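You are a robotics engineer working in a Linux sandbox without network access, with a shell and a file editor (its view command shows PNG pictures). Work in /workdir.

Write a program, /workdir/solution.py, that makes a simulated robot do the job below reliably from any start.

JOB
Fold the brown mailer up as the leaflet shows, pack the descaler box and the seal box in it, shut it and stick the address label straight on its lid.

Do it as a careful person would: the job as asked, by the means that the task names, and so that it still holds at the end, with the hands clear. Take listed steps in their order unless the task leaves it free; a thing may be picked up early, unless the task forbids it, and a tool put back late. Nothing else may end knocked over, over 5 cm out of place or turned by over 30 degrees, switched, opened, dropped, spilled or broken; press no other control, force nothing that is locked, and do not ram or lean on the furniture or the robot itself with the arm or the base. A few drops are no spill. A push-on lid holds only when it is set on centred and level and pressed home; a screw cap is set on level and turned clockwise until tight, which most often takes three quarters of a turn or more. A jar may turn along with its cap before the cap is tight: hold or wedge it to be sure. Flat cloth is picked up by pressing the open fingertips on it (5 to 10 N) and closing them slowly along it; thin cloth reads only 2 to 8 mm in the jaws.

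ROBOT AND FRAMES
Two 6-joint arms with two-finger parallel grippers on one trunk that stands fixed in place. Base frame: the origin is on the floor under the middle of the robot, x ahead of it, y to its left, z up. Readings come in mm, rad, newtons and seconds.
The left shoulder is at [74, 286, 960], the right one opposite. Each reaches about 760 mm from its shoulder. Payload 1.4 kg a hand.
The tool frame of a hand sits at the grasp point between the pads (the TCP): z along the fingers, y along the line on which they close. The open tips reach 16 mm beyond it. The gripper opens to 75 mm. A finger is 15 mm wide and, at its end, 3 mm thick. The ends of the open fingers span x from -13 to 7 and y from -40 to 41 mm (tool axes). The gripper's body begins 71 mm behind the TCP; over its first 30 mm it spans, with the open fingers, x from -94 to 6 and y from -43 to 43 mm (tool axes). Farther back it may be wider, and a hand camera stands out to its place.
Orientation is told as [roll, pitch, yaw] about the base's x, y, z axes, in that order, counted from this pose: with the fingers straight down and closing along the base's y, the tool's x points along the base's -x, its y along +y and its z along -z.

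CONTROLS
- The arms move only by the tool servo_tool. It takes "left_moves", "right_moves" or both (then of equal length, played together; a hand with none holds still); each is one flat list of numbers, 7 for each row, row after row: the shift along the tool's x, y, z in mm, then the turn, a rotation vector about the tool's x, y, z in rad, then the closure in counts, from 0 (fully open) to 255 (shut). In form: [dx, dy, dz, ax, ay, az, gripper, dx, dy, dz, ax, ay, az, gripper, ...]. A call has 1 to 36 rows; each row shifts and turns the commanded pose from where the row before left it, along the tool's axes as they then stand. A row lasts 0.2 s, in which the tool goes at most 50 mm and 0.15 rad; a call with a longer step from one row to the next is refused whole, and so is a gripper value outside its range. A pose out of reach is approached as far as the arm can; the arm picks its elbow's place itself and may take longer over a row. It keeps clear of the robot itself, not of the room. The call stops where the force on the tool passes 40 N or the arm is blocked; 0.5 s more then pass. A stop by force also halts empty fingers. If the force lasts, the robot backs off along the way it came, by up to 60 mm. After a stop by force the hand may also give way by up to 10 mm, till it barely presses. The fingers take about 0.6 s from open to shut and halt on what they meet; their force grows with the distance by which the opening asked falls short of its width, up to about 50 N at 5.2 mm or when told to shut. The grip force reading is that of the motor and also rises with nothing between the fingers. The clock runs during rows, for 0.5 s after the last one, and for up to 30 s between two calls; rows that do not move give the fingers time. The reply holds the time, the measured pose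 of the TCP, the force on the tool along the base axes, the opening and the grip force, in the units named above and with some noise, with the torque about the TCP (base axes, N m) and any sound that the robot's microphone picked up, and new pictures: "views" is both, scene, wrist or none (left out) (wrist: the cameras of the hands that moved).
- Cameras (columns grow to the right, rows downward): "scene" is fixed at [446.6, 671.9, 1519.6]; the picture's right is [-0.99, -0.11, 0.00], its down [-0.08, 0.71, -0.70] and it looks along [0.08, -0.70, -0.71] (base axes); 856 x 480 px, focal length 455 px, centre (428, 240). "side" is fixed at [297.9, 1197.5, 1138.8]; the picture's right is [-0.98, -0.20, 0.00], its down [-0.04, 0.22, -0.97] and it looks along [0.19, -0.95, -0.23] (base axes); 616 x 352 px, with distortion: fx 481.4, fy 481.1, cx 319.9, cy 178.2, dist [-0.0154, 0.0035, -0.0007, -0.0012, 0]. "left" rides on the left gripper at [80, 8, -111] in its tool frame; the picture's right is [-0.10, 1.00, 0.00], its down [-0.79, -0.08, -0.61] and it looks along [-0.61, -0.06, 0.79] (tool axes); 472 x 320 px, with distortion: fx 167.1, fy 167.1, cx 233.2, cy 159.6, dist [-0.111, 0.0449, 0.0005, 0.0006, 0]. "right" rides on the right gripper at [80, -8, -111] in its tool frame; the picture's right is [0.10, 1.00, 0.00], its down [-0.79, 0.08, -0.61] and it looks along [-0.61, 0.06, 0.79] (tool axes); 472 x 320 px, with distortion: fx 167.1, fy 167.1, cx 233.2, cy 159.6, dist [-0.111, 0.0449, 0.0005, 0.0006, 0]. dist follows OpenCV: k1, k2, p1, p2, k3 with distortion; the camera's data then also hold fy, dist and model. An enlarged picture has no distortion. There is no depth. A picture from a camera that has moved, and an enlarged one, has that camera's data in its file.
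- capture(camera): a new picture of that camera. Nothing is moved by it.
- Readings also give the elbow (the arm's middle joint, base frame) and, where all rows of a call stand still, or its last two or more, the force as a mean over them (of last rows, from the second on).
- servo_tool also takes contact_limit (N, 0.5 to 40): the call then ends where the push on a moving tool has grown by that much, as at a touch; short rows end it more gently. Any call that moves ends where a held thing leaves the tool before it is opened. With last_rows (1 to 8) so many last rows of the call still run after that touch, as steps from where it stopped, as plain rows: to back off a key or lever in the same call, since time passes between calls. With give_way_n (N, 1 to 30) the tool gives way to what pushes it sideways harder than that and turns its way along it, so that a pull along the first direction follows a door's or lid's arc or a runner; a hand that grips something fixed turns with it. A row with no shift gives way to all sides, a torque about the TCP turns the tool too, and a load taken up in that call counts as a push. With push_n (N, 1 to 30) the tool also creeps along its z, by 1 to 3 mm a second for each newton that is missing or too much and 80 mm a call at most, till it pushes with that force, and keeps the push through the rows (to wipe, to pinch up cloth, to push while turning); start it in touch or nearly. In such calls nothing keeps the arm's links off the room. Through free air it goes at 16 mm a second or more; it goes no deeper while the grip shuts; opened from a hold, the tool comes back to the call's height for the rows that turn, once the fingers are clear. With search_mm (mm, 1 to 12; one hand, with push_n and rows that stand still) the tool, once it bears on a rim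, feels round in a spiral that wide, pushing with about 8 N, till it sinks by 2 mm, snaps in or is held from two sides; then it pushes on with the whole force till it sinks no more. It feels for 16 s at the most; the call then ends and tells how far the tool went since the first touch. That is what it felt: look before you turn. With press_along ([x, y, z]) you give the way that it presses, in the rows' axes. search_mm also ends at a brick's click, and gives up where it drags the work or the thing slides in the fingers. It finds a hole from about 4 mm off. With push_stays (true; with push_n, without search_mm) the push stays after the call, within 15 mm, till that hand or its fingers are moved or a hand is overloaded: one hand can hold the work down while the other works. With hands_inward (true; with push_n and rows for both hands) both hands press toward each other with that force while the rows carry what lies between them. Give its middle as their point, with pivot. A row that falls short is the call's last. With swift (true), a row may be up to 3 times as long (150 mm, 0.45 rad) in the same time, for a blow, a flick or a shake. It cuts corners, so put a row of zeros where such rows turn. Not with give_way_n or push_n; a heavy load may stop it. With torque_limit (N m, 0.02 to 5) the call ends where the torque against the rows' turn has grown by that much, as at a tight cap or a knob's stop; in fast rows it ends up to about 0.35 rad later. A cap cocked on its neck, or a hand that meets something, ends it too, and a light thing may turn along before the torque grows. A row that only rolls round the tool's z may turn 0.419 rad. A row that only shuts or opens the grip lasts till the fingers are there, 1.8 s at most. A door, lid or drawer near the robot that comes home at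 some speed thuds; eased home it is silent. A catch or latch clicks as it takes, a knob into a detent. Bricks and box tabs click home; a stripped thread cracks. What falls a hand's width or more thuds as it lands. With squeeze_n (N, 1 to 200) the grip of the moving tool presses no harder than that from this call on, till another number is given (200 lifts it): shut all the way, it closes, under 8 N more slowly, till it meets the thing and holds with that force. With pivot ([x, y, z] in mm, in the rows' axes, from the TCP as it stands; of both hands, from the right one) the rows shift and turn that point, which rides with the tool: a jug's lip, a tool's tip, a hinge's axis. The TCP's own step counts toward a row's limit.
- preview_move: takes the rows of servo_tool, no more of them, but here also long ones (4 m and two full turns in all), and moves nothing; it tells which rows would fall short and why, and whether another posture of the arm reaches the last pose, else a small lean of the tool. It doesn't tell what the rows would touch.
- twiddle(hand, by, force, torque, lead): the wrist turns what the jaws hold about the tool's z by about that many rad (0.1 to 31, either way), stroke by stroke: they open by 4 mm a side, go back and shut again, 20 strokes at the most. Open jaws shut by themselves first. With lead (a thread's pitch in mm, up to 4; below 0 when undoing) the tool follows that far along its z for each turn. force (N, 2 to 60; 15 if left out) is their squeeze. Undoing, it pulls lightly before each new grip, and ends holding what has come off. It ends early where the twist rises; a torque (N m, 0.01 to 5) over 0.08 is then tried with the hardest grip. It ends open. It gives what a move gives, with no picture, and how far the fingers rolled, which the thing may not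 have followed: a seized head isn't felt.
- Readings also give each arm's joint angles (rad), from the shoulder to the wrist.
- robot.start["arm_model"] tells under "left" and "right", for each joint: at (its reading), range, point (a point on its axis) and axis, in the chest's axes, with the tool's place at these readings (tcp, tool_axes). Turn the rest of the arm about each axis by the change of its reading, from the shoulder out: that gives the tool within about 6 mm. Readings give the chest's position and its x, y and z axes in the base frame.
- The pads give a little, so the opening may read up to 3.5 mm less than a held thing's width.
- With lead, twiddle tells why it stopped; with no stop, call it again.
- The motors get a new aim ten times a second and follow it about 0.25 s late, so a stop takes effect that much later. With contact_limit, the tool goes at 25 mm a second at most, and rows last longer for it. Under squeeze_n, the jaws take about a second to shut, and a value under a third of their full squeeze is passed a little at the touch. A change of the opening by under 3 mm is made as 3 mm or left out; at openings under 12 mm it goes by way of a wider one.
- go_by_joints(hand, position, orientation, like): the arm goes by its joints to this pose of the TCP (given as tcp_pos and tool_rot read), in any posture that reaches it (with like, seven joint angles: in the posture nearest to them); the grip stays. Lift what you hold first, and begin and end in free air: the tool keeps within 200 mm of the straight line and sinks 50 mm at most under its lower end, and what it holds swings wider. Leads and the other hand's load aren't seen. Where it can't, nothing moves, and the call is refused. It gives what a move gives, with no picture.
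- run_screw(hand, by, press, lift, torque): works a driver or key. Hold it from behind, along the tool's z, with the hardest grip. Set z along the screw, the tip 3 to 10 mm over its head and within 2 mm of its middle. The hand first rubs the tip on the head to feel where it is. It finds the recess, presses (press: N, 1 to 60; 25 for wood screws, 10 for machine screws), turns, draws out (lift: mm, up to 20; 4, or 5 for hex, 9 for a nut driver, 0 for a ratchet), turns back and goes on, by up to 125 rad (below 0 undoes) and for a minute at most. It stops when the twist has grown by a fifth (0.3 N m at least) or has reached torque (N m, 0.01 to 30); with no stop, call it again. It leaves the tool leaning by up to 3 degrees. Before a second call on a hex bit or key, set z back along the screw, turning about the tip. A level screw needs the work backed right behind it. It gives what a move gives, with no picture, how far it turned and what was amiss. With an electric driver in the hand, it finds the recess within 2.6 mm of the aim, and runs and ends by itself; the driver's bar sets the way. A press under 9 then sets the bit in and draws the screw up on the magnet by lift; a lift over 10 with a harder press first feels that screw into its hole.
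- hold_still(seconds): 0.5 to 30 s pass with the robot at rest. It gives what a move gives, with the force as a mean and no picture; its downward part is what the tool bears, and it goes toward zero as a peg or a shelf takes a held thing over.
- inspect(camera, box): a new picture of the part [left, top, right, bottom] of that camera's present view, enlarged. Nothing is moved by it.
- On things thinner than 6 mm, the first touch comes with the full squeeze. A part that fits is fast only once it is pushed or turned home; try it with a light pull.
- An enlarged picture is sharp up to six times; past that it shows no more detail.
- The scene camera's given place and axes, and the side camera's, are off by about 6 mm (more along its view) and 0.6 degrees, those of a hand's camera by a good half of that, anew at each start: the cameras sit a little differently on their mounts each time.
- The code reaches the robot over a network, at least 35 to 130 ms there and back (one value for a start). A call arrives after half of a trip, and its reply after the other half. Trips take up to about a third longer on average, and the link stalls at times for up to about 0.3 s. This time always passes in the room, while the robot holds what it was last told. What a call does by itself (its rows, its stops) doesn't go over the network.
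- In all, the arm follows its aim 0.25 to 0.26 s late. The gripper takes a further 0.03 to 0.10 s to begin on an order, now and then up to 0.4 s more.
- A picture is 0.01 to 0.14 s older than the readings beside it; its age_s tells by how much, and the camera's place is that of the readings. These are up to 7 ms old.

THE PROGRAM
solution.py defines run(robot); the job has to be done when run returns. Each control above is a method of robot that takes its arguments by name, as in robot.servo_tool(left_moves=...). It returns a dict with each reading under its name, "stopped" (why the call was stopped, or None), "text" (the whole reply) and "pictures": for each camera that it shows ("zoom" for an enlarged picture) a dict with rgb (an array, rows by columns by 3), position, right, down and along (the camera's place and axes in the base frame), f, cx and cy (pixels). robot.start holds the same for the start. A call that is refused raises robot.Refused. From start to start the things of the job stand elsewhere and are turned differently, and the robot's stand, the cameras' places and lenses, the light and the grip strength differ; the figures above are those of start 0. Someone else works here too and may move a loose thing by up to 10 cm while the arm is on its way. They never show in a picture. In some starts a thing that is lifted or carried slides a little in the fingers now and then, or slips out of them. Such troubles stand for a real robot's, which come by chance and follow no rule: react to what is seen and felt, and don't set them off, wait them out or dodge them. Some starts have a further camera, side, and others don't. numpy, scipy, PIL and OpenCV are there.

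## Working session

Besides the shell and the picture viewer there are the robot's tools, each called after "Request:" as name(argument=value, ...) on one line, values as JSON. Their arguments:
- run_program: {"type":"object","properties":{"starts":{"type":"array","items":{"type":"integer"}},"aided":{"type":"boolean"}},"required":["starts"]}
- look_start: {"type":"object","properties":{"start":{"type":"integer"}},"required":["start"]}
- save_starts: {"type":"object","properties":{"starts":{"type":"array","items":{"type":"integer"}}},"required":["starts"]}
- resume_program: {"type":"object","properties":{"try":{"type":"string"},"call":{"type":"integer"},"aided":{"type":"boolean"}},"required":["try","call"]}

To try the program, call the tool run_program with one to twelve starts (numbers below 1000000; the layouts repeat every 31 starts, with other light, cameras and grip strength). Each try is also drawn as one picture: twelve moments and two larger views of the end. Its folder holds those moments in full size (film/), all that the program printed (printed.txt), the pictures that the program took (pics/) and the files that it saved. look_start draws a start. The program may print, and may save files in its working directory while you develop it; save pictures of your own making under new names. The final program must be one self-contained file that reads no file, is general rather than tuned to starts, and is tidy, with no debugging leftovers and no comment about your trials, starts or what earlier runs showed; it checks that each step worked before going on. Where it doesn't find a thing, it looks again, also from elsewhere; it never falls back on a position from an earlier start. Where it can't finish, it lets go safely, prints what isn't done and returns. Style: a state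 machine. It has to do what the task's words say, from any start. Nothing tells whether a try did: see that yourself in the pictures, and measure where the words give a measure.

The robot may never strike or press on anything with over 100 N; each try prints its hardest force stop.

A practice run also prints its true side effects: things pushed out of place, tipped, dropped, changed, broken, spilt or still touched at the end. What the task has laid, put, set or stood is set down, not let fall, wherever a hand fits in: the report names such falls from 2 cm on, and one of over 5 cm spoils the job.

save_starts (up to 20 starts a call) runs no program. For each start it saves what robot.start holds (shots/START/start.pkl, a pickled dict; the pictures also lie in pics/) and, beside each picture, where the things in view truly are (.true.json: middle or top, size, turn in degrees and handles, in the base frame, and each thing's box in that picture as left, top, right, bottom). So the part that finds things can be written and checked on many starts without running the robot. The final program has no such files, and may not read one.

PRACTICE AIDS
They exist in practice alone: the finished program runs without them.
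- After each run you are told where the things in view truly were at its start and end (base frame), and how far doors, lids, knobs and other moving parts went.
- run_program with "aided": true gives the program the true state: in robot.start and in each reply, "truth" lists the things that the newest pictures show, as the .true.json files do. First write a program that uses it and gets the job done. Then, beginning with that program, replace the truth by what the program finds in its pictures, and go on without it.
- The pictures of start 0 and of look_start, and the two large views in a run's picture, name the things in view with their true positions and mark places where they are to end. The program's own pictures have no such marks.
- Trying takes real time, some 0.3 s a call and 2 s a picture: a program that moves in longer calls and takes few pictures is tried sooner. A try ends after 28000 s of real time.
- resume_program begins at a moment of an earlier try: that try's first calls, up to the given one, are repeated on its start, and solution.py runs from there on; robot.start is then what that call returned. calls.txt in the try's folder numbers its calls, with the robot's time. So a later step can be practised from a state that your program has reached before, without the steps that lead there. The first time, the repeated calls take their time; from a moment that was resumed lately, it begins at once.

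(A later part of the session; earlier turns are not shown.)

```bash
cd /workdir && cat src/folding.py | head -330
```

```text
from skills import *

# ---------------------------------------------------------------- folding and shutting the mailer

TURNING_SPOT, WALL_SPOT = Frame(395, 280, 0), Frame(410, 235, 10)
ROLLING_SPOT, LEFT_SIDE_SPOT = Frame(388, 250, -78), Frame(410, 225, -84)
HOLD_DOWN, EAR_IS_IN = 15.0, 25.0
PALM = vec(6, 0, -67)
EAR_KNOTS = (-36, 40, 100, 150)
EAR_STROKES = {  # where a right ear is touched; at each knot, the fingers' lean along u and v and where their flat side faces
    "back": ((141, 96), ((-54, 20, 276), (-47, 25, 268), (-46, 42, 233), (-54, 55, 214))),
    "front": ((136, -98), ((-46, 3, 249), (-46, 12, 249), (-46, 45, 249), (-62, 30, 249))),
}
LIFT_KNOTS = (20, 34, 46, 58, 66, 78)
LIFT_STROKE = (  # at each knot, the fingers' lean along u and v, their opening, and the share of the force that goes toward the crease
    (18, 56, 68, 0), (28, 49, 60, 0), (34, 42, 51, 0), (36, 36, 44, 0), (36, 49, 42, 0.2), (36, 58, 42, 0.3))
ROLL = (  # the inner and the outer fingertip, and the force, each outward and upward
    ((180, 88), (207, 72), (0, 0)), ((150, 105), (187, 77), (-1, 0)), ((105, 120), (150, 73), (-1.5, 0)),
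    ((63, 108), (116, 55), (-2, -1.5)), ((45, 85), (99, 40), (-2, -3)), ((42, 64), (99, 38), (-1, -2.5)),
    ((48, 40), (99, 30), (-1, -2)), ((54, 20), (99, 20), (-1, -2)), ((56, 8), (99, 9), (-1, -2)))
ROLL_ANEW = (((125, 98), (162, 36), (0, 0)), ((100, 102), (135, 42), (-1, 0)), ((65, 100), (108, 42), (-2, -1))) + ROLL[4:]


class Folding(Skills):
    def __init__(self, robot):
        super().__init__(robot)
        self.clicks_before, self.fixtures = {}, []

    def find_blank(self):
        """Looks for the flat mailer with the scene camera, and failing that with a hand's."""
        self.park("left", "right")
        for side, spot in ((None, None), ("left", (430, 200)), ("right", (430, 0)), ("left", (400, 350))):
            view = self.lookout(side, vec(*spot, TABLE), 400) if side else self.eyes.scene_view()
            place, score = find_blank(view.camera)
            self.park("left", "right")
            if score > 0.45:
                self.mailer = Mailer(place)
                return
        raise Trouble("the flat mailer was not found")

    def slide_blank(self, target):
        self.pin("left", self.mailer.place(0, 0, CARD), tool_axes(-Z, -X), force=6)
        self.drag("left", target.origin)
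        self.lift_off("left")

    def turn_blank(self, yaw, spot, way):
        """The right hand pins the middle of the floor and the left one pushes a spot of the blank's edge round it."""
        hands, place = self.hands, self.mailer.place
        outward = unit((place.origin - SHOULDER["right"]) * [1, 1, 0])
        self.pin("right", place(0, 0, CARD), tool_axes(1.1 * outward - Z, np.cross(outward, Z)), force=6)

        def on_edge(frame, off=0.0, force=0.0):
            point, push = frame(spot - off * way), frame.axes @ way
            away = (point - SHOULDER["left"]) * [1, 1, 0]
            axes = tool_axes(unit(away) * np.clip((np.linalg.norm(away) - 380) / 350, 0, 1) - Z, -away)
            goal = touching(point, axes, -Z, force=3)
            return goal.shifted(-push * (push @ axes @ (touching(point, axes, push).at - goal.at)), force=goal.force + force * push)

        self.pin("left", on_edge(place, 10).point, on_edge(place, 10).axes, force=3)
        frames = [Frame(*place.origin[:2], angle) for angle in np.linspace(place.yaw, yaw, 2 + int(abs(yaw - place.yaw) / 8))]
        hands.move(speed=80, left=[on_edge(frame, force=3) for frame in frames])
        hands.settle("left", pressed=[Z], within=3)
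        self.show("turned", "left", "right")
        self.lift_off("left")
        self.lift_off("right")
        self.mailer.place = frames[-1]

    def wall_pusher(self, panel, across, radius, lean):
        """The goals in which a fingertip pushes a wall over; its lean and its distance from the crease go by the angle."""
        def pushing(angle, force=0.0, off=0.0):
            spot = across, PANELS[panel][2][1] * (HALF_DEPTH + radius(angle))
            goal = self.pushing(panel, spot, self.mailer.place.axes @ lean(angle), angle, off=off)
            return goal.but(force=force * unit(goal.force)) if force else goal

        return pushing

    def crush(self, force, rest):
        """Presses a folded-over wall down till the left fingertip has sunk to a share of its height."""
        arm, heights = self.hands["left"], []
        for share in (0.55, 0.8, 0.95) + (1,) * 13:
            self.hands.press(dwell=2, left=share * force)
            heights.append(arm.point(arm.goal.at)[2] - TABLE - CARD)
            self.show(f"press {share} {self.mailer.place.local(arm.point(arm.goal.at)).round()}", "left")
            if heights[-1] < rest * heights[0]:
                break

    def raise_back_wall(self):
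        """Lifts the lid's edge, slips a finger under it up to the back wall, and presses that wall over toward the floor."""
        hands, place = self.hands, self.mailer.place
        self.swing("left", Goal(place(0, FLAP_EDGE + 30, 110), place.axes @ leaning(0, -5, -U), OPEN))
        self.pin("right", place(0, 2, CARD), place.axes @ leaning(33, 28, -U), force=9)
        hands.move(right=hands["right"].goal.but(force=place.axes @ vec(0, 1.5, -11)))
        if self.mailer.point("flap", 0, FLAP_EDGE)[2] < TABLE + 25:
            self.scoop("left", "back", (0, FLAP_EDGE), place.axes @ leaning(0, -5, -U), 44, 4.5, curl=0.04)
            self.mailer.angles.update(lid=12)
            self.look({"flap": 10, "lid": 15, "back": 5})
        if self.mailer.point("flap", 0, FLAP_EDGE)[2] < TABLE + 9:
            raise Trouble("the lid was not lifted off the table")
        place = self.mailer.place

        def wedge(radius, degrees, askew, lean, force=(0, 0, 0)):
            along, up = polar(degrees)
            return Goal(place(0, HALF_DEPTH + radius * along, radius * up), place.axes @ about(Z, askew) @ leaning(0, -lean, -U), force=place.axes @ force)

        hands.move(left=[wedge(280, 30, 20, 20), wedge(265, 6, 25, 42), wedge(255, 2, 25, 45), wedge(205, 3, 22, 50),
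                         wedge(185, 20, 18, 52), wedge(165, 48, 10, 55)])
        hands.move(speed=100, left=[wedge(110, 38, 5, 58), wedge(82, 12, 0, 58)])
        hands.settle("left", within=2)
        hands.move(speed=60, left=[wedge(70, 3, 0, 58, (0, 0, -1)), wedge(50, 3, 0, 58, (0, -2, -1))])
        pushing = self.wall_pusher("back", 0, lambda angle: np.interp(angle, (100, 130), (52, 60)),
                                   lambda angle: leaning(0, -np.interp(angle, (110, 135, 150), (58, 46, 22)), -U))
        for angle, force in ((20, 4), (45, 4), (75, 4), (100, 5), (120, 7), (135, 9)):
            hands.track("left", [pushing(angle, force)])
            self.show(f"push {angle}", "left")
        hands.press(left=place.axes @ vec(0, -2.5, -9))
        self.lift_off("right", place.axes @ vec(-20, -130, 70))
        self.park("right")
        self.show("unpinned", "left")
        hands.move(left=hands["left"].goal.but(axes=pushing(150).axes))
        self.crush(place.axes @ vec(0, -7.5, -30), 0.47)
        hands.move(speed=100, left=[pushing(150, 10), pushing(135, 3)] + [pushing(angle, off=2) for angle in (115, 90, 70)])
        self.lift_off("left", place.axes @ vec(0, 75, 0))
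        self.mailer.angles.update({"back": 90, "lid": -10, "left back ear": -36, "right back ear": -36})
        self.mailer.place = place.moved(*-25 * place.axes[:2, 1], 0)
        self.look({"back": 20, "lid": 15, "flap": 10}, 20)

    def wedge_front_wall(self):
        """The left hand tips the mailer by its lid, so that a right finger gets under the front wall."""
        hands, place = self.hands, self.mailer.place
        axes, flap = place.axes, self.mailer.poses()["flap"][0]
        grip = self.mailer.gripping("flap", (0, 268), 0.5 * U, 50)
        self.swing("left", grip.shifted(75 * flap[:, 1]))
        hands.settle("left", within=2)
        hands.move(left=grip)
        self.close_on("left", grip, squeeze=25)
        shift = vec(0, 295 - place.origin[1], 0)
        self.mailer.place = place = place.moved(*shift[:2], 0)
        down = grip.shifted(shift, gap=0)
        hands.move(speed=80, left=[grip.shifted(10 * Z, gap=0), down.turned(place(-120, 0, 0), about(axes[:, 1], -10)).shifted(6 * Z)])
        hands.settle("left", within=3)
        self.show("lifted", "left")

        def wedge(v):
            return touching(place(-24, v, 1), axes @ leaning(8, 58, -U), -Z, OPEN)

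        self.swing("right", wedge(-145).shifted(70 * Z))
        hands.move(right=wedge(-142).shifted(2 * Z))
        hands.settle("right", within=2)
        hands.move(speed=60, right=wedge(-108).but(force=axes @ vec(0, 1, -1)))
        self.show("under", "right")
        hands.move(speed=60, left=down)
        hands["left"].holding = False
        hands.move(dwell=3, left=down.but(gap=50))
        hands.move(left=down.shifted(70 * flap[:, 1], gap=50))
        self.look({"front": 10, "back": 5, "lid": 5}, 15)

    def pin_floor(self):
        if not self.hands["left"].goal.force.any():
            place = self.mailer.place
            self.pin("left", place(28, 13, CARD), place.axes @ leaning(0, 4, -U), force=18, way=place.axes @ vec(0, -48, 170))
            self.show("pinned", "left", "right")

    def lift_front_wall(self):
        """With the floor pinned, the right finger's pad lifts the front wall by its edge, and its tip then pushes it past upright.
        It does so in short strokes that each end eased, and their force goes by how readily the wall follows."""
        hands, arm, place = self.hands, self.hands["right"], self.mailer.place
        self.pin_floor()

        def lifting(angle, stage, force=0.0, off=0.0):
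            along_u, along_v, gap, inward = (np.interp(stage, LIFT_KNOTS, values) for values in zip(*LIFT_STROKE))
            goal = self.pushing("front", (-24, -HALF_DEPTH - 51), place.axes @ leaning(along_u, along_v, -U), angle, gap, off, -Z)
            along, up = polar(angle)
            return goal.but(force=force * place.axes @ vec(0, up + inward * along, along - inward * up))

        angle, stage, force = 10, 0, 4.0
        for _ in range(24):
            stage = max(stage + 3, angle + 10)
            strokes = [lifting(angle + 10, stage, less) for less in np.arange(force, 0.5, -0.25)]
            goal = min(strokes, key=lambda goal: max(arm.strain(goal), MOST_LIFT))
            hands.move(speed=80, turn=25, right=[strokes[0]] * 3 + [goal])
            arm.correct([goal.force], gain=0.5)
            _, v, height = place.local(arm.point(goal.at))
            reached = np.degrees(np.arctan2(height, -HALF_DEPTH - v))
            angle, force = reached, np.clip(force + (angle + 8 - reached) / 12, 3, 8)
            self.show(f"lift {angle:.0f} {stage:.0f} {force:.1f}", "right")
            if angle > 90:
                break
        arm.trim, rest = np.zeros(6), lifting(angle / 2, 100, off=3)
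        hands.move(right=[lifting(0.75 * angle, 100, 2), rest, rest.shifted(-50 * rest.axes[:, 2])])
        self.mailer.angles["front"] = angle / 2
        self.look({"front": 10}, 6)

    def overfold_front_wall(self):
        """With the floor pinned, the shut right fingers push the front wall so far over that it springs back to nearly upright."""
        hands, start = self.hands, self.mailer.angles["front"]
        self.pin_floor()
        pushing = self.wall_pusher("front", -24, lambda angle: 53,
                                   lambda angle: leaning(np.interp(angle, (40, 120), (8, 32)), np.interp(angle, (70, 130), (58, 45)), -U))
        ready = pushing(start, off=7)
        behind = ready.shifted(-45 * ready.axes[:, 2])
        if self.parked("right"):
            self.swing("right", behind.shifted(40 * Z))
        hands.move(dwell=2, right=behind)
        hands.settle("right", within=3, tries=2)
        hands.move(right=ready)
        hands.settle("right", within=2)
        self.show("again", "right")
        for angle, force in ((70, 2), (90, 4), (110, 5.5), (128, 6.5), (138, 8)):
            hands.track("right", [pushing(angle, force)])
            self.show(f"push {angle}", "right")
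        hands["right"].trim = np.zeros(6)
        hands.move(speed=80, right=[pushing(128, 3)] + [pushing(angle, off=2) for angle in (110, 90, 72, 60)])
        self.lift_off("right", self.mailer.place.axes @ vec(-20, -40, 90))
        self.lift_off("left", 110 * Z)
        self.mailer.angles.update({"front": 73, "left front ear": -3, "right front ear": -3})
        self.look({"front": 20, "back": 6, "lid": 8}, 12)

    def close_on(self, side, goal, least=1.2, squeeze=40):
        self.hands.move(dwell=5, options={"squeeze_n": squeeze}, **{side: goal.but(gap=0)})
        if self.hands[side].gap < least:
            raise Trouble(f"the {side} hand closed on nothing")
        self.hands[side].holding = True

    def take_over(self, side, grip, way, least, spot):
        """A hand comes down along a wall and closes on it; the hand that held the mailer till then lets go."""
        self.swing(side, grip.shifted(1.6 * way))
        self.hands.move(speed=100, **{side: grip.shifted(way)})
        self.hands.settle(side, within=1.5)
        self.hands.move(speed=80, **{side: grip})
        self.hands.settle(side, within=1.5)
        self.close_on(side, grip, least)
        self.release()
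        self.note_hold(side, spot)

    def hold_front(self, across, skew):
        """The left hand takes the front wall, unless it holds the mailer already, and sets that wall upright."""
        if self.held and self.held[0] == "left":
            return
        mailer, spot = self.mailer, vec(across, -HALF_DEPTH, 0)
        grip = mailer.gripping("front", (across, -103), skew * U, 36)
        self.take_over("left", grip, -50 * mailer.poses()["front"][0][:, 1], 1.2, spot)
        turn = about(mailer.place.axes[:, 0], mailer.angles["front"] - 90)
        self.hands.move(speed=60, left=grip.turned(mailer.point("front", *spot[:2]), turn, gap=0))
        mailer.angles["front"] = 90
        self.note_hold("left", spot)

    def hold_side(self, side):
        """A hand takes the rolled wall on its side, unless it holds the mailer already."""
        if not (self.held and self.held[0] == side):
            place, spot = self.mailer.place, SIGN[side] * 95 * U
            self.take_over(side, Goal(place(spot + vec(0, -10, 25)), place.axes @ leaning(0, 36, -V), 34), 55 * Z, 6, spot)

    def carry(self, target, press=HOLD_DOWN, helped=False, within=20.0):
        """The hand that holds the mailer sets it in a place, unless it lies there, and presses it on the table; the other may go along."""
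        hands, place, side = self.hands, self.mailer.place, self.held[0]
        goals = {side: hands[side].goal.but(force=(0, 0, 0))}
        if helped:
            goals[OTHER[side]] = hands[OTHER[side]].goal
        shift, turn = target.origin - place.origin, target.yaw - place.yaw
        if self.lies_at(target, within) and abs(turn) < within / 4:
            return hands.move(speed=60, **{side: goals[side].but(force=-press * Z)})
        places = [place.moved(*shift[:2] * t, turn * t).raised(5) for t in np.linspace(0, 1, 2 + int(abs(turn) / 15))]
        self.mailer.place = target
        hands.move(speed=100, turn=30, **{hand: [goal.carried(place, there) for there in places] for hand, goal in goals.items()})
        hands.settle(side, within=1.5)
        goals[side] = goals[side].but(force=-press * Z)
        hands.move(speed=40, **{hand: goal.carried(place, target) for hand, goal in goals.items()})
        self.show("set down", side)

    def fold_ears(self, side):
        self.look({"back": 5, "lid": 5, f"{side} back ear": 8, f"{side} front ear": 8})
        for wall in ("back", "front"):
            if self.mailer.angles[f"{side} {wall} ear"] < EAR_IS_IN:
                self.fold_ear(side, wall)

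    def ears_are_in(self, side):
        """An ear that still stands out shows against the table; one that is in hardly shows at all."""
        ears = f"{side} back ear", f"{side} front ear"
        self.look({"back": 8, "lid": 4, **dict.fromkeys(ears, 45)})
        folded = [ear for ear in ears if self.mailer.angles[ear] > EAR_IS_IN]
        self.mailer.angles.update(dict.fromkeys(folded, 83))
        return len(folded) == 2

    def fold_ear(self, side, wall, most=150):
        """Sweeps an ear round with the closed fingertips, so far that it springs back to about square."""
        hands, s, ear = self.hands, SIGN[side], f"{side} {wall} ear"
        (u, v), leans = EAR_STROKES[wall]

        def pushing(angle, off=0.0):
            along_u, along_v, facing = (np.interp(angle, EAR_KNOTS, values) for values in zip(*leans))
            axes = self.mailer.place.axes @ leaning(s * along_u, along_v, vec(*polar(facing), 0) * [s, 1, 1])
            return self.pushing(ear, (s * u, v - (angle - 60) / 20 * (wall == "back")), axes, angle, off=off)

        self.follow()
        start = self.mailer.angles[ear]
        ready = pushing(start, 14)
        self.swing(side, ready.shifted(-70 * ready.axes[:, 2] + 15 * Z))
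        hands.move(speed=100, **{side: ready.shifted(-35 * ready.axes[:, 2])})
        hands.settle(side, within=2)
        hands.move(speed=100, **{side: ready})
        self.show("ready", side)
        for angles in np.array_split(np.linspace(start, most, 14), 5):
            self.follow()
            hands.move(speed=70, **{side: [pushing(angle) for angle in angles]})
            hands[side].correct(gain=0.5)
            self.show(f"ear {angles[-1]:.0f}", side)
        hands.settle(side, within=1.5, tries=2)
        self.show("most", side)
        hands.move(speed=80, **{side: [pushing(angle, 2) for angle in (most - 15, 105, 85)]})
        self.lift_off(side, -70 * hands[side].goal.axes[:, 2])
        self.mailer.angles[ear] = 0.54 * most

    def raise_side(self, side, target=None):
        """Scoops up a side's inner wall, grips it, and draws the outer wall up by it while the mailer slides to the target."""
        hands, holder, s = self.hands, OTHER[side], SIGN[side]
        self.follow()
        down, place, skew, inner = hands[holder].goal, self.mailer.place, 0.65 * V, f"{side} inner"

        def folded(outer, rolled):
            return self.mailer.folded({f"{side} outer": outer, f"{side} rim": rolled / 2, inner: rolled / 2})

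        outward, axes = s * place.axes[:, 0], folded(8, 54).gripping(inner, (0, 0), skew).axes

        def on_edge(angle, gap, off=0.0):
            along, up = polar(angle)
            force = min(1.6, angle / 15) * (along * Z - up * outward) - 1.5 * along * (along * outward + up * Z)
            return Goal(place(s * (164 + (66 + off) * along), -8, 14 - 4 * up + 66 * up), axes, gap,
                        vec(0, np.sign(axes[:, 1] @ outward) * gap / 2, 6), 0 * Z if off else force)

        self.swing(side, on_edge(0, 60, 14).shifted(60 * Z))
```

```bash
cd /workdir && cat src/folding.py | tail -n +331
```

```text
        rolled = self.mailer.angles[f"{holder} outer"] > 45
        lifted = place.raised(8, vec(-s * (HALF_WIDTH if rolled else SIDE_EDGE), 0, 0), about(V, -(2.2 if rolled else 1.5) * s))
        hands.move(speed=80, **{side: on_edge(0, 60, 14), holder: down.carried(place, lifted, force=Z)})
        hands.settle(side, within=2)
        self.show("beside", side, holder)
        hands.move(speed=40, **{side: on_edge(0, 60, -5)})
        hands[side].correct([Z], gain=0.5)
        hands.move(speed=40, **{side: [on_edge(4, 60, -5), on_edge(14, 60)]})
        self.show("on edge", side, holder)
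        hands.move(speed=60, **{side: on_edge(30, 60), holder: down})
        for angle, gap in ((30, 60), (45, 50), (60, 40), (68, 30)):
            hands.track(side, [on_edge(angle, gap)])
            self.show(f"scooped {angle}", side, holder)

        def pulling(outer, rolled, gap=0.0, force=0.0):
            state = folded(outer, rolled)
            return state.gripping(inner, (214 * s, -8), skew, gap).but(force=force * state.poses()[f"{side} outer"][0][:, 2])

        self.follow()
        hands.track(side, [pulling(5, 57, 26)])
        hands.settle(side, within=2)
        self.show("round", side)
        self.close_on(side, pulling(5, 57))
        self.show("gripped", side)
        hands[side].trim = np.zeros(6)
        hands.move(speed=60, **{side: [pulling(20, 48, force=1.5), pulling(35, 38, force=2)]})
        self.show("pulled", side, holder)
        if target:
            self.carry(target, helped=True)
            self.show("carried", side, holder)
        for outer, rolled in ((55, 25), (75, 12), (88, 2), (96, -4)):
            self.follow()
            hands.move(speed=60, **{side: pulling(outer, rolled, force=1.5 + outer / 60)})
            turn = folded(outer, rolled).poses()[f"{side} outer"][0]
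            hands[side].correct([turn[:, 0], turn[:, 1]], gain=0.6)
            self.show(f"outer {outer}", side, holder)
        hands[side].trim = np.zeros(6)
        hands.move(speed=80, **{side: [pulling(75, 12, force=1), pulling(55, 25)]})
        hands[side].holding = False
        hands.move(dwell=2, **{side: pulling(55, 25, 40)})
        hands.move(**{side: pulling(55, 25, 40).shifted(50 * Z)})
        self.mailer = folded(45, 20)
        self.look({f"{side} outer": 20, f"{side} rim": 10, "back": 5})

    def stand_back_wall(self, side):
        """Turns the back wall quite upright by its folded ear, which would else hold the side's rim up."""
        hands, place = self.hands, self.mailer.place
        grip = Goal(place(SIGN[side] * 99, 35, 45), place.axes @ leaning(0, 43, -V), 36)
        self.swing(side, grip.shifted(60 * Z))
        hands.move(**{side: grip.shifted(30 * Z)})
        hands.settle(side, within=2)
        hands.move(speed=80, **{side: grip})
        hands.settle(side, within=2, tries=2)
        self.close_on(side, grip, -np.inf, 30)
        self.show("ear", side)
        drawn = grip.turned(place(0, HALF_DEPTH, 0), about(place.axes[:, 0], np.clip(96 - self.mailer.angles["back"], 7, 17)))
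        hands.move(speed=40, dwell=2, **{side: drawn.shifted(-3 * SIGN[side] * place.axes[:, 0], gap=0, force=place.axes @ vec(0, -1.5, -1.5))})
        self.show("stood", side)
        self.let_go(side, 30, 70 * Z)
        self.mailer.angles["back"] = 90

    def straddling(self, side, inner, outer, force=(0, 0)):
        """The goal with the fingers across a side wall; each tip, and the force, is given outward and upward."""
        s, place = SIGN[side], self.mailer.place
        span = np.subtract(outer, inner)
        along, lean = (np.interp(inner[1], (8, 60), values) for values in ((11, 4), (36, 33)))
        axes = place.axes @ about(V, s * np.degrees(np.arctan2(-span[1], span[0]))) @ leaning(0, lean, -V)
        gap = np.linalg.norm(span)
        at = TIP - Y * gap / 2 * np.sign(axes[:, 1] @ place.axes[:, 0] * s)
        return Goal(place(s * inner[0], along, inner[1]), axes, gap, at, place.axes @ vec(s * force[0], 0, force[1]))

    def roll_side(self, side):
        """One finger holds the outer wall up while the other rolls the inner wall over and down, and then draws it home."""
        hands, outward = self.hands, SIGN[side] * self.mailer.place.axes[:, 0]
        self.clicks_before.setdefault(side, hands.heard.count("click"))
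        if self.mailer.angles[f"{side} rim"] + self.mailer.angles[f"{side} inner"] < 60:
            if self.mailer.angles["back"] < 88 or side == "right":
                self.stand_back_wall(side)
            start, path = self.straddling(side, (205, 80), (232, 67)), ROLL
        else:
            start, path = self.straddling(side, (150, 96), (185, 34)), ROLL_ANEW
        self.swing(side, start.shifted(60 * Z))
        hands.move(**{side: start})
        hands.settle(side, within=2)
        for inner, outer, force in path:
            hands.track(side, [self.straddling(side, inner, outer, force)], pressed=[outward] if outer[0] < 100 else ())
            self.show(f"roll {inner}", side)
        self.mailer.angles.update({f"{side} outer": 60, f"{side} rim": 55, f"{side} inner": 65})
        hands.settle(side, pressed=[outward], within=1.5, tries=2)
        self.show("low", side)
        for inner in (65, 74, 82):
            hands.move(speed=40, dwell=1, options={"squeeze_n": 30}, **{side: self.straddling(side, (inner, 8), (99, 8 + (99 - inner) / 20), (-1, -1))})
            self.show(f"close {inner}", side)
        self.seat_tabs(side)
        self.mailer.angles.update({f"{side} {part}": 90 for part in ("outer", "rim", "inner", "front ear", "back ear")})
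        self.look({"lid": 5, f"{side} outer": 20})
        if self.mailer.angles[f"{side} outer"] < 75:
            raise Trouble(f"the {side} wall has sprung open")
        self.mailer.angles[f"{side} outer"] = 90

    def seat_tabs(self, side):
        """A pinch at the wall's foot brings the tabs over their slots; they sink when the fingers only guide it and the palm presses the rim."""
        hands, arm, s, place = self.hands, self.hands[side], SIGN[side], self.mailer.place
        pinch = self.straddling(side, (94, 8), (95, 8)).but(gap=0)
        hands.move(speed=60, dwell=4, options={"squeeze_n": 35}, **{side: pinch})
        self.mailer.place = place = place.moved(*(place.local(arm.point())[0] - s * 95.3) * place.axes[:2, 0], 0)
        self.note_hold(*self.held[:2])
        self.show(f"pinched {place.local(arm.point()).round()}", side, OTHER[side])
        arm.trim = np.zeros(6)
        hands.move(dwell=2, **{side: pinch.but(point=arm.point(pinch.at), gap=16)})
        palm = Goal(place(s * 95.3, -40, WALL + 5), place.axes @ leaning(0, 46, -V), 16, PALM)
        hands.move(speed=60, **{side: palm})
        for gap in (9.2, 9.0, 9.5, 8.6, 9.2, 8.0, 9.8):
            hands.move(dwell=6, **{side: palm.but(gap=gap)})
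            self.show(f"shut {gap} g{arm.gap}", side)
            for goal in (palm.but(force=-8 * Z, gap=gap), palm.but(force=-14 * Z, gap=gap), palm.but(force=-14 * Z)):
                if hands.heard.count("click") < self.clicks_before[side] + 2:
                    hands.move(speed=80, dwell=3, **{side: goal})
                    self.show(f"palm {goal.force[2]} g{arm.gap} {hands.heard.count('click')}", side)
            if hands.heard.count("click") >= self.clicks_before[side] + 2:
                self.lift_off(side, 6 * Z)
                return self.let_go(side, 30, 60 * Z)
            hands.move(speed=100, **{side: palm})
        raise Trouble(f"the {side} tabs did not click")

    def crease(self, side, holding, states, rest):
        """Takes a free panel between the fingers, bends it through the states, and lets it go where it rests."""
        hands, grip = self.hands, holding(self.mailer, 0.0).but(gap=40, force=(0, 0, 0))
        self.swing(side, grip.shifted(-75 * grip.axes[:, 2]))
        hands.move(**{side: grip.shifted(-40 * grip.axes[:, 2])})
        hands.settle(side, within=2)
        hands.move(speed=80, **{side: grip})
        hands.settle(side, within=2, tries=2)
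        self.close_on(side, grip)
        self.show("gripped", side)
        for share, state in enumerate(states, 1):
            hands.track(side, [holding(self.mailer.folded(state), share / len(states))])
            self.show(f"bend {list(state.values())}", side, OTHER[side])
        hands[side].trim = np.zeros(6)
        half = {name: (rest[name] + states[-1][name]) / 2 for name in rest}
        hands.move(speed=80, **{side: [holding(self.mailer.folded(state), share).but(force=(0, 0, 0)) for state, share in ((half, 0.8), (rest, 0.6))]})
        self.mailer.angles.update(rest)
        self.let_go(side, 34, -70 * hands[side].goal.axes[:, 2])

    def fold_wing(self, side):
        wing = f"{side} wing"
        self.look({"lid": 8, wing: 5})
        if self.mailer.angles[wing] < 38:
            self.crease_wing(side)
        self.pinch_wing(side)
        self.look({"lid": 8, wing: 20})

    def crease_wing(self, side):
        s, wing = SIGN[side], f"{side} wing"

        def holding(state, share):
            return state.gripping(wing, (s * 131, 207), -0.7 * V, flat_side=-V)

        self.follow()
        self.crease(side, holding, [{wing: angle} for angle in (30, 60, 88, 110)], {wing: 55})

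    def pinch_wing(self, side, most=168.0):
        """One finger sweeps a creased wing over while the other goes behind the lid; closing folds it nearly flat."""
        hands, s, wing, radius = self.hands, SIGN[side], f"{side} wing", 42
        start = self.mailer.angles[wing]

        def pinching(angle, off=0.0):
            lid = self.mailer.poses()["lid"][0]
            gap = radius * polar(max(angle, 90))[1] + np.interp(angle, (105, 145, most), (16, 3, 0))
            goal = self.pushing(wing, (s * (WING_HINGE + radius), 207), lid @ tool_axes(-s * U - 0.58 * V, s * U), angle, gap, off, lid[:, 2])
            return goal.but(force=np.interp(angle, (start, 110, 125, most), (0, 1.2, 1.2, 0.4)) * np.linalg.norm(goal.force) * -s * lid[:, 0])

        self.follow()
        ready = pinching(start, 14)
        self.swing(side, ready.shifted(-70 * ready.axes[:, 2]))
        hands.move(**{side: ready.shifted(-30 * ready.axes[:, 2])})
        hands.settle(side, within=2)
        hands.move(speed=80, **{side: [ready, pinching(start)]})
        for angle in (start + 14, start + 28, 98, 112, 126, 140, 154):
            self.follow()
            hands.track(side, [pinching(angle)])
            self.show(f"sweep {angle:.0f}", side, OTHER[side])
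        self.follow()
        hands.move(dwell=3, **{side: pinching(most)})
        self.show(f"pinched {hands[side].gap}", side, OTHER[side])
        hands[side].trim = np.zeros(6)
        clear = pinching(most).held_at(np.zeros(3)).shifted(26 * self.mailer.poses()["lid"][0][:, 2], gap=OPEN, force=(0, 0, 0))
        hands.move(speed=80, **{side: [pinching(145), pinching(125), clear]})
        hands.move(**{side: clear.shifted(-110 * clear.axes[:, 2])})
        self.mailer.angles[wing] = 0.54 * most

    def lean_lid(self):
        """The underside of the fingers bears on the lid's top edge and draws it forward, so that the wings enter."""
        hands, place = self.hands, self.mailer.place

        def bearing(angle, off=0.0):
            state, axes = self.mailer.folded({"lid": angle}), place.axes @ leaning(0, max(48, angle), -V)
            lid = state.poses()["lid"][0]
            return Goal(state.point("lid", 0, FLAP_HINGE + 1.5, 0) - off * axes[:, 0], axes, 40, vec(7, 0, -2),
                        0 * Z if off else 1.3 * lid[:, 2] - 2.5 * lid[:, 1])

        start = self.mailer.angles["lid"]
        self.swing("left", bearing(start, 50))
        hands.move(left=bearing(start, 12))
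        hands.settle("left", within=2)
        for angles in np.array_split(np.linspace(start, 56, 12), 4):
            hands.move(speed=60, left=[bearing(angle) for angle in angles])
            self.show(f"lean {angles[-1]:.0f}", "left")
        hands.move(speed=80, left=[bearing(45).but(force=(0, 0, 0)), bearing(30, 5), bearing(25, 50)])
        self.mailer.angles["lid"] = 30
        self.park("left")
        self.look({"lid": 15, "flap": 15})

    def tuck_lid(self):
        """With the right hand behind the box, one left finger folds the flap in while the other leads the lid down."""
        hands, place = self.hands, self.mailer.place
        stops = [touching(place(70, HALF_DEPTH + 13 + lean / 5, 0), place.axes @ leaning(steep, lean, -V), -Z)
                 for lean in (0, 4, 8, 12, 16) for steep in (-42, -35, -49)]
        stop = max(stops, key=lambda stop: min(8, self.room("right", [stop, stop.shifted(70 * unit(Z - stop.axes[:, 2]))], self.fixtures)))
        self.pin("right", stop.point, stop.axes, force=9, way=70 * unit(Z - stop.axes[:, 2]))
        self.show("backstop", "right")

        def straddling(lid, flap, lean, slack=0.0, back=0.0, down=0.0, off=0.0):
            state, axes = self.mailer.folded({"lid": lid, "flap": flap}), place.axes @ about(U, lean) @ leaning(18, 0, -U)
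            backward = np.sign(axes[:, 1] @ place.axes[:, 1])
            spot, inward = state.point("flap", 34, FLAP_HINGE + 45, -off), state.poses()["lid"][0][:, 2]
            gap = min(OPEN, slack + backward * (state.point("lid", 0, FLAP_HINGE, 0) - spot) @ inward / (axes[:, 1] @ inward))
            return Goal(spot, axes, gap, TIP + vec(7, -backward * gap / 2, 0), place.axes @ vec(0, back, -down))

        def pressing(lid, lean, gap, force):
            state, axes = self.mailer.folded({"lid": lid}), place.axes @ about(U, lean) @ leaning(18, 0, -U)
            return Goal(state.point("lid", 34, FLAP_HINGE - 42, 0), axes, gap, TIP + vec(7, gap / 2 * np.sign(axes[:, 1] @ place.axes[:, 1]), 0), -force * Z)

        lid, flap = self.mailer.angles["lid"], self.mailer.angles["flap"]
        ready = straddling(lid, flap, 8, OPEN, off=8)
        self.swing("left", ready.shifted(40 * Z))
        hands.move(left=ready)
        hands.settle("left", within=2)
        for state in ((lid + 9, flap + 10, 4, OPEN, 0.3, 0.7), (42, 78, 0, 20, 1.3, 1.6), (46, 92, 3, 10, 2.2, 2), (48, 106, 10, 5, 2.8, 2), (50, 118, 18, 3, 3, 1.8),
                      (58, 118, 26, 2, 2.4, 1.8), (66, 116, 33, 2, 2, 1.8)):
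            hands.track("left", [straddling(*state)], speed=40)
            self.show(f"tuck {state[0]:.0f} {state[1]:.0f}", "left", "right")
        for state in ((69, 15, 52, 2), (72, 10, OPEN, 2), (82, 10, OPEN, 2.5), (90, 10, OPEN, 3), (90, 10, OPEN, 6), (90, 10, OPEN, 10)):
            hands.move(speed=40, dwell=1, left=pressing(*state))
            self.show(f"pressed {state}", "left")
        self.lift_off("left", 110 * Z)
        self.lift_off("right")
        self.mailer.angles.update(lid=90, flap=90)
        self.park("left", "right")
        self.look({"lid": 25}, 12)
        if self.mailer.angles["lid"] < 82:
            self.mailer.angles["flap"] = 60
            self.look({"lid": 15, "flap": 25})

    def crease_flap(self, side):
        def holding(state, share):
            goal = state.gripping("flap", (0, 288), -SIGN[side] * np.tan(np.radians(62 - 10 * share)) * U)
            return goal.but(force=-2 * state.poses()["lid"][0][:, 2])

        self.look({"lid": 8, "flap": 5})
        states = [{"lid": lid, "flap": flap} for lid, flap in ((-18, 35), (-32, 70), (-40, 96), (-44, 116))]
        self.crease(side, holding, states, {"lid": -15, "flap": 55})
        self.look({"lid": 10, "flap": 20})
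```

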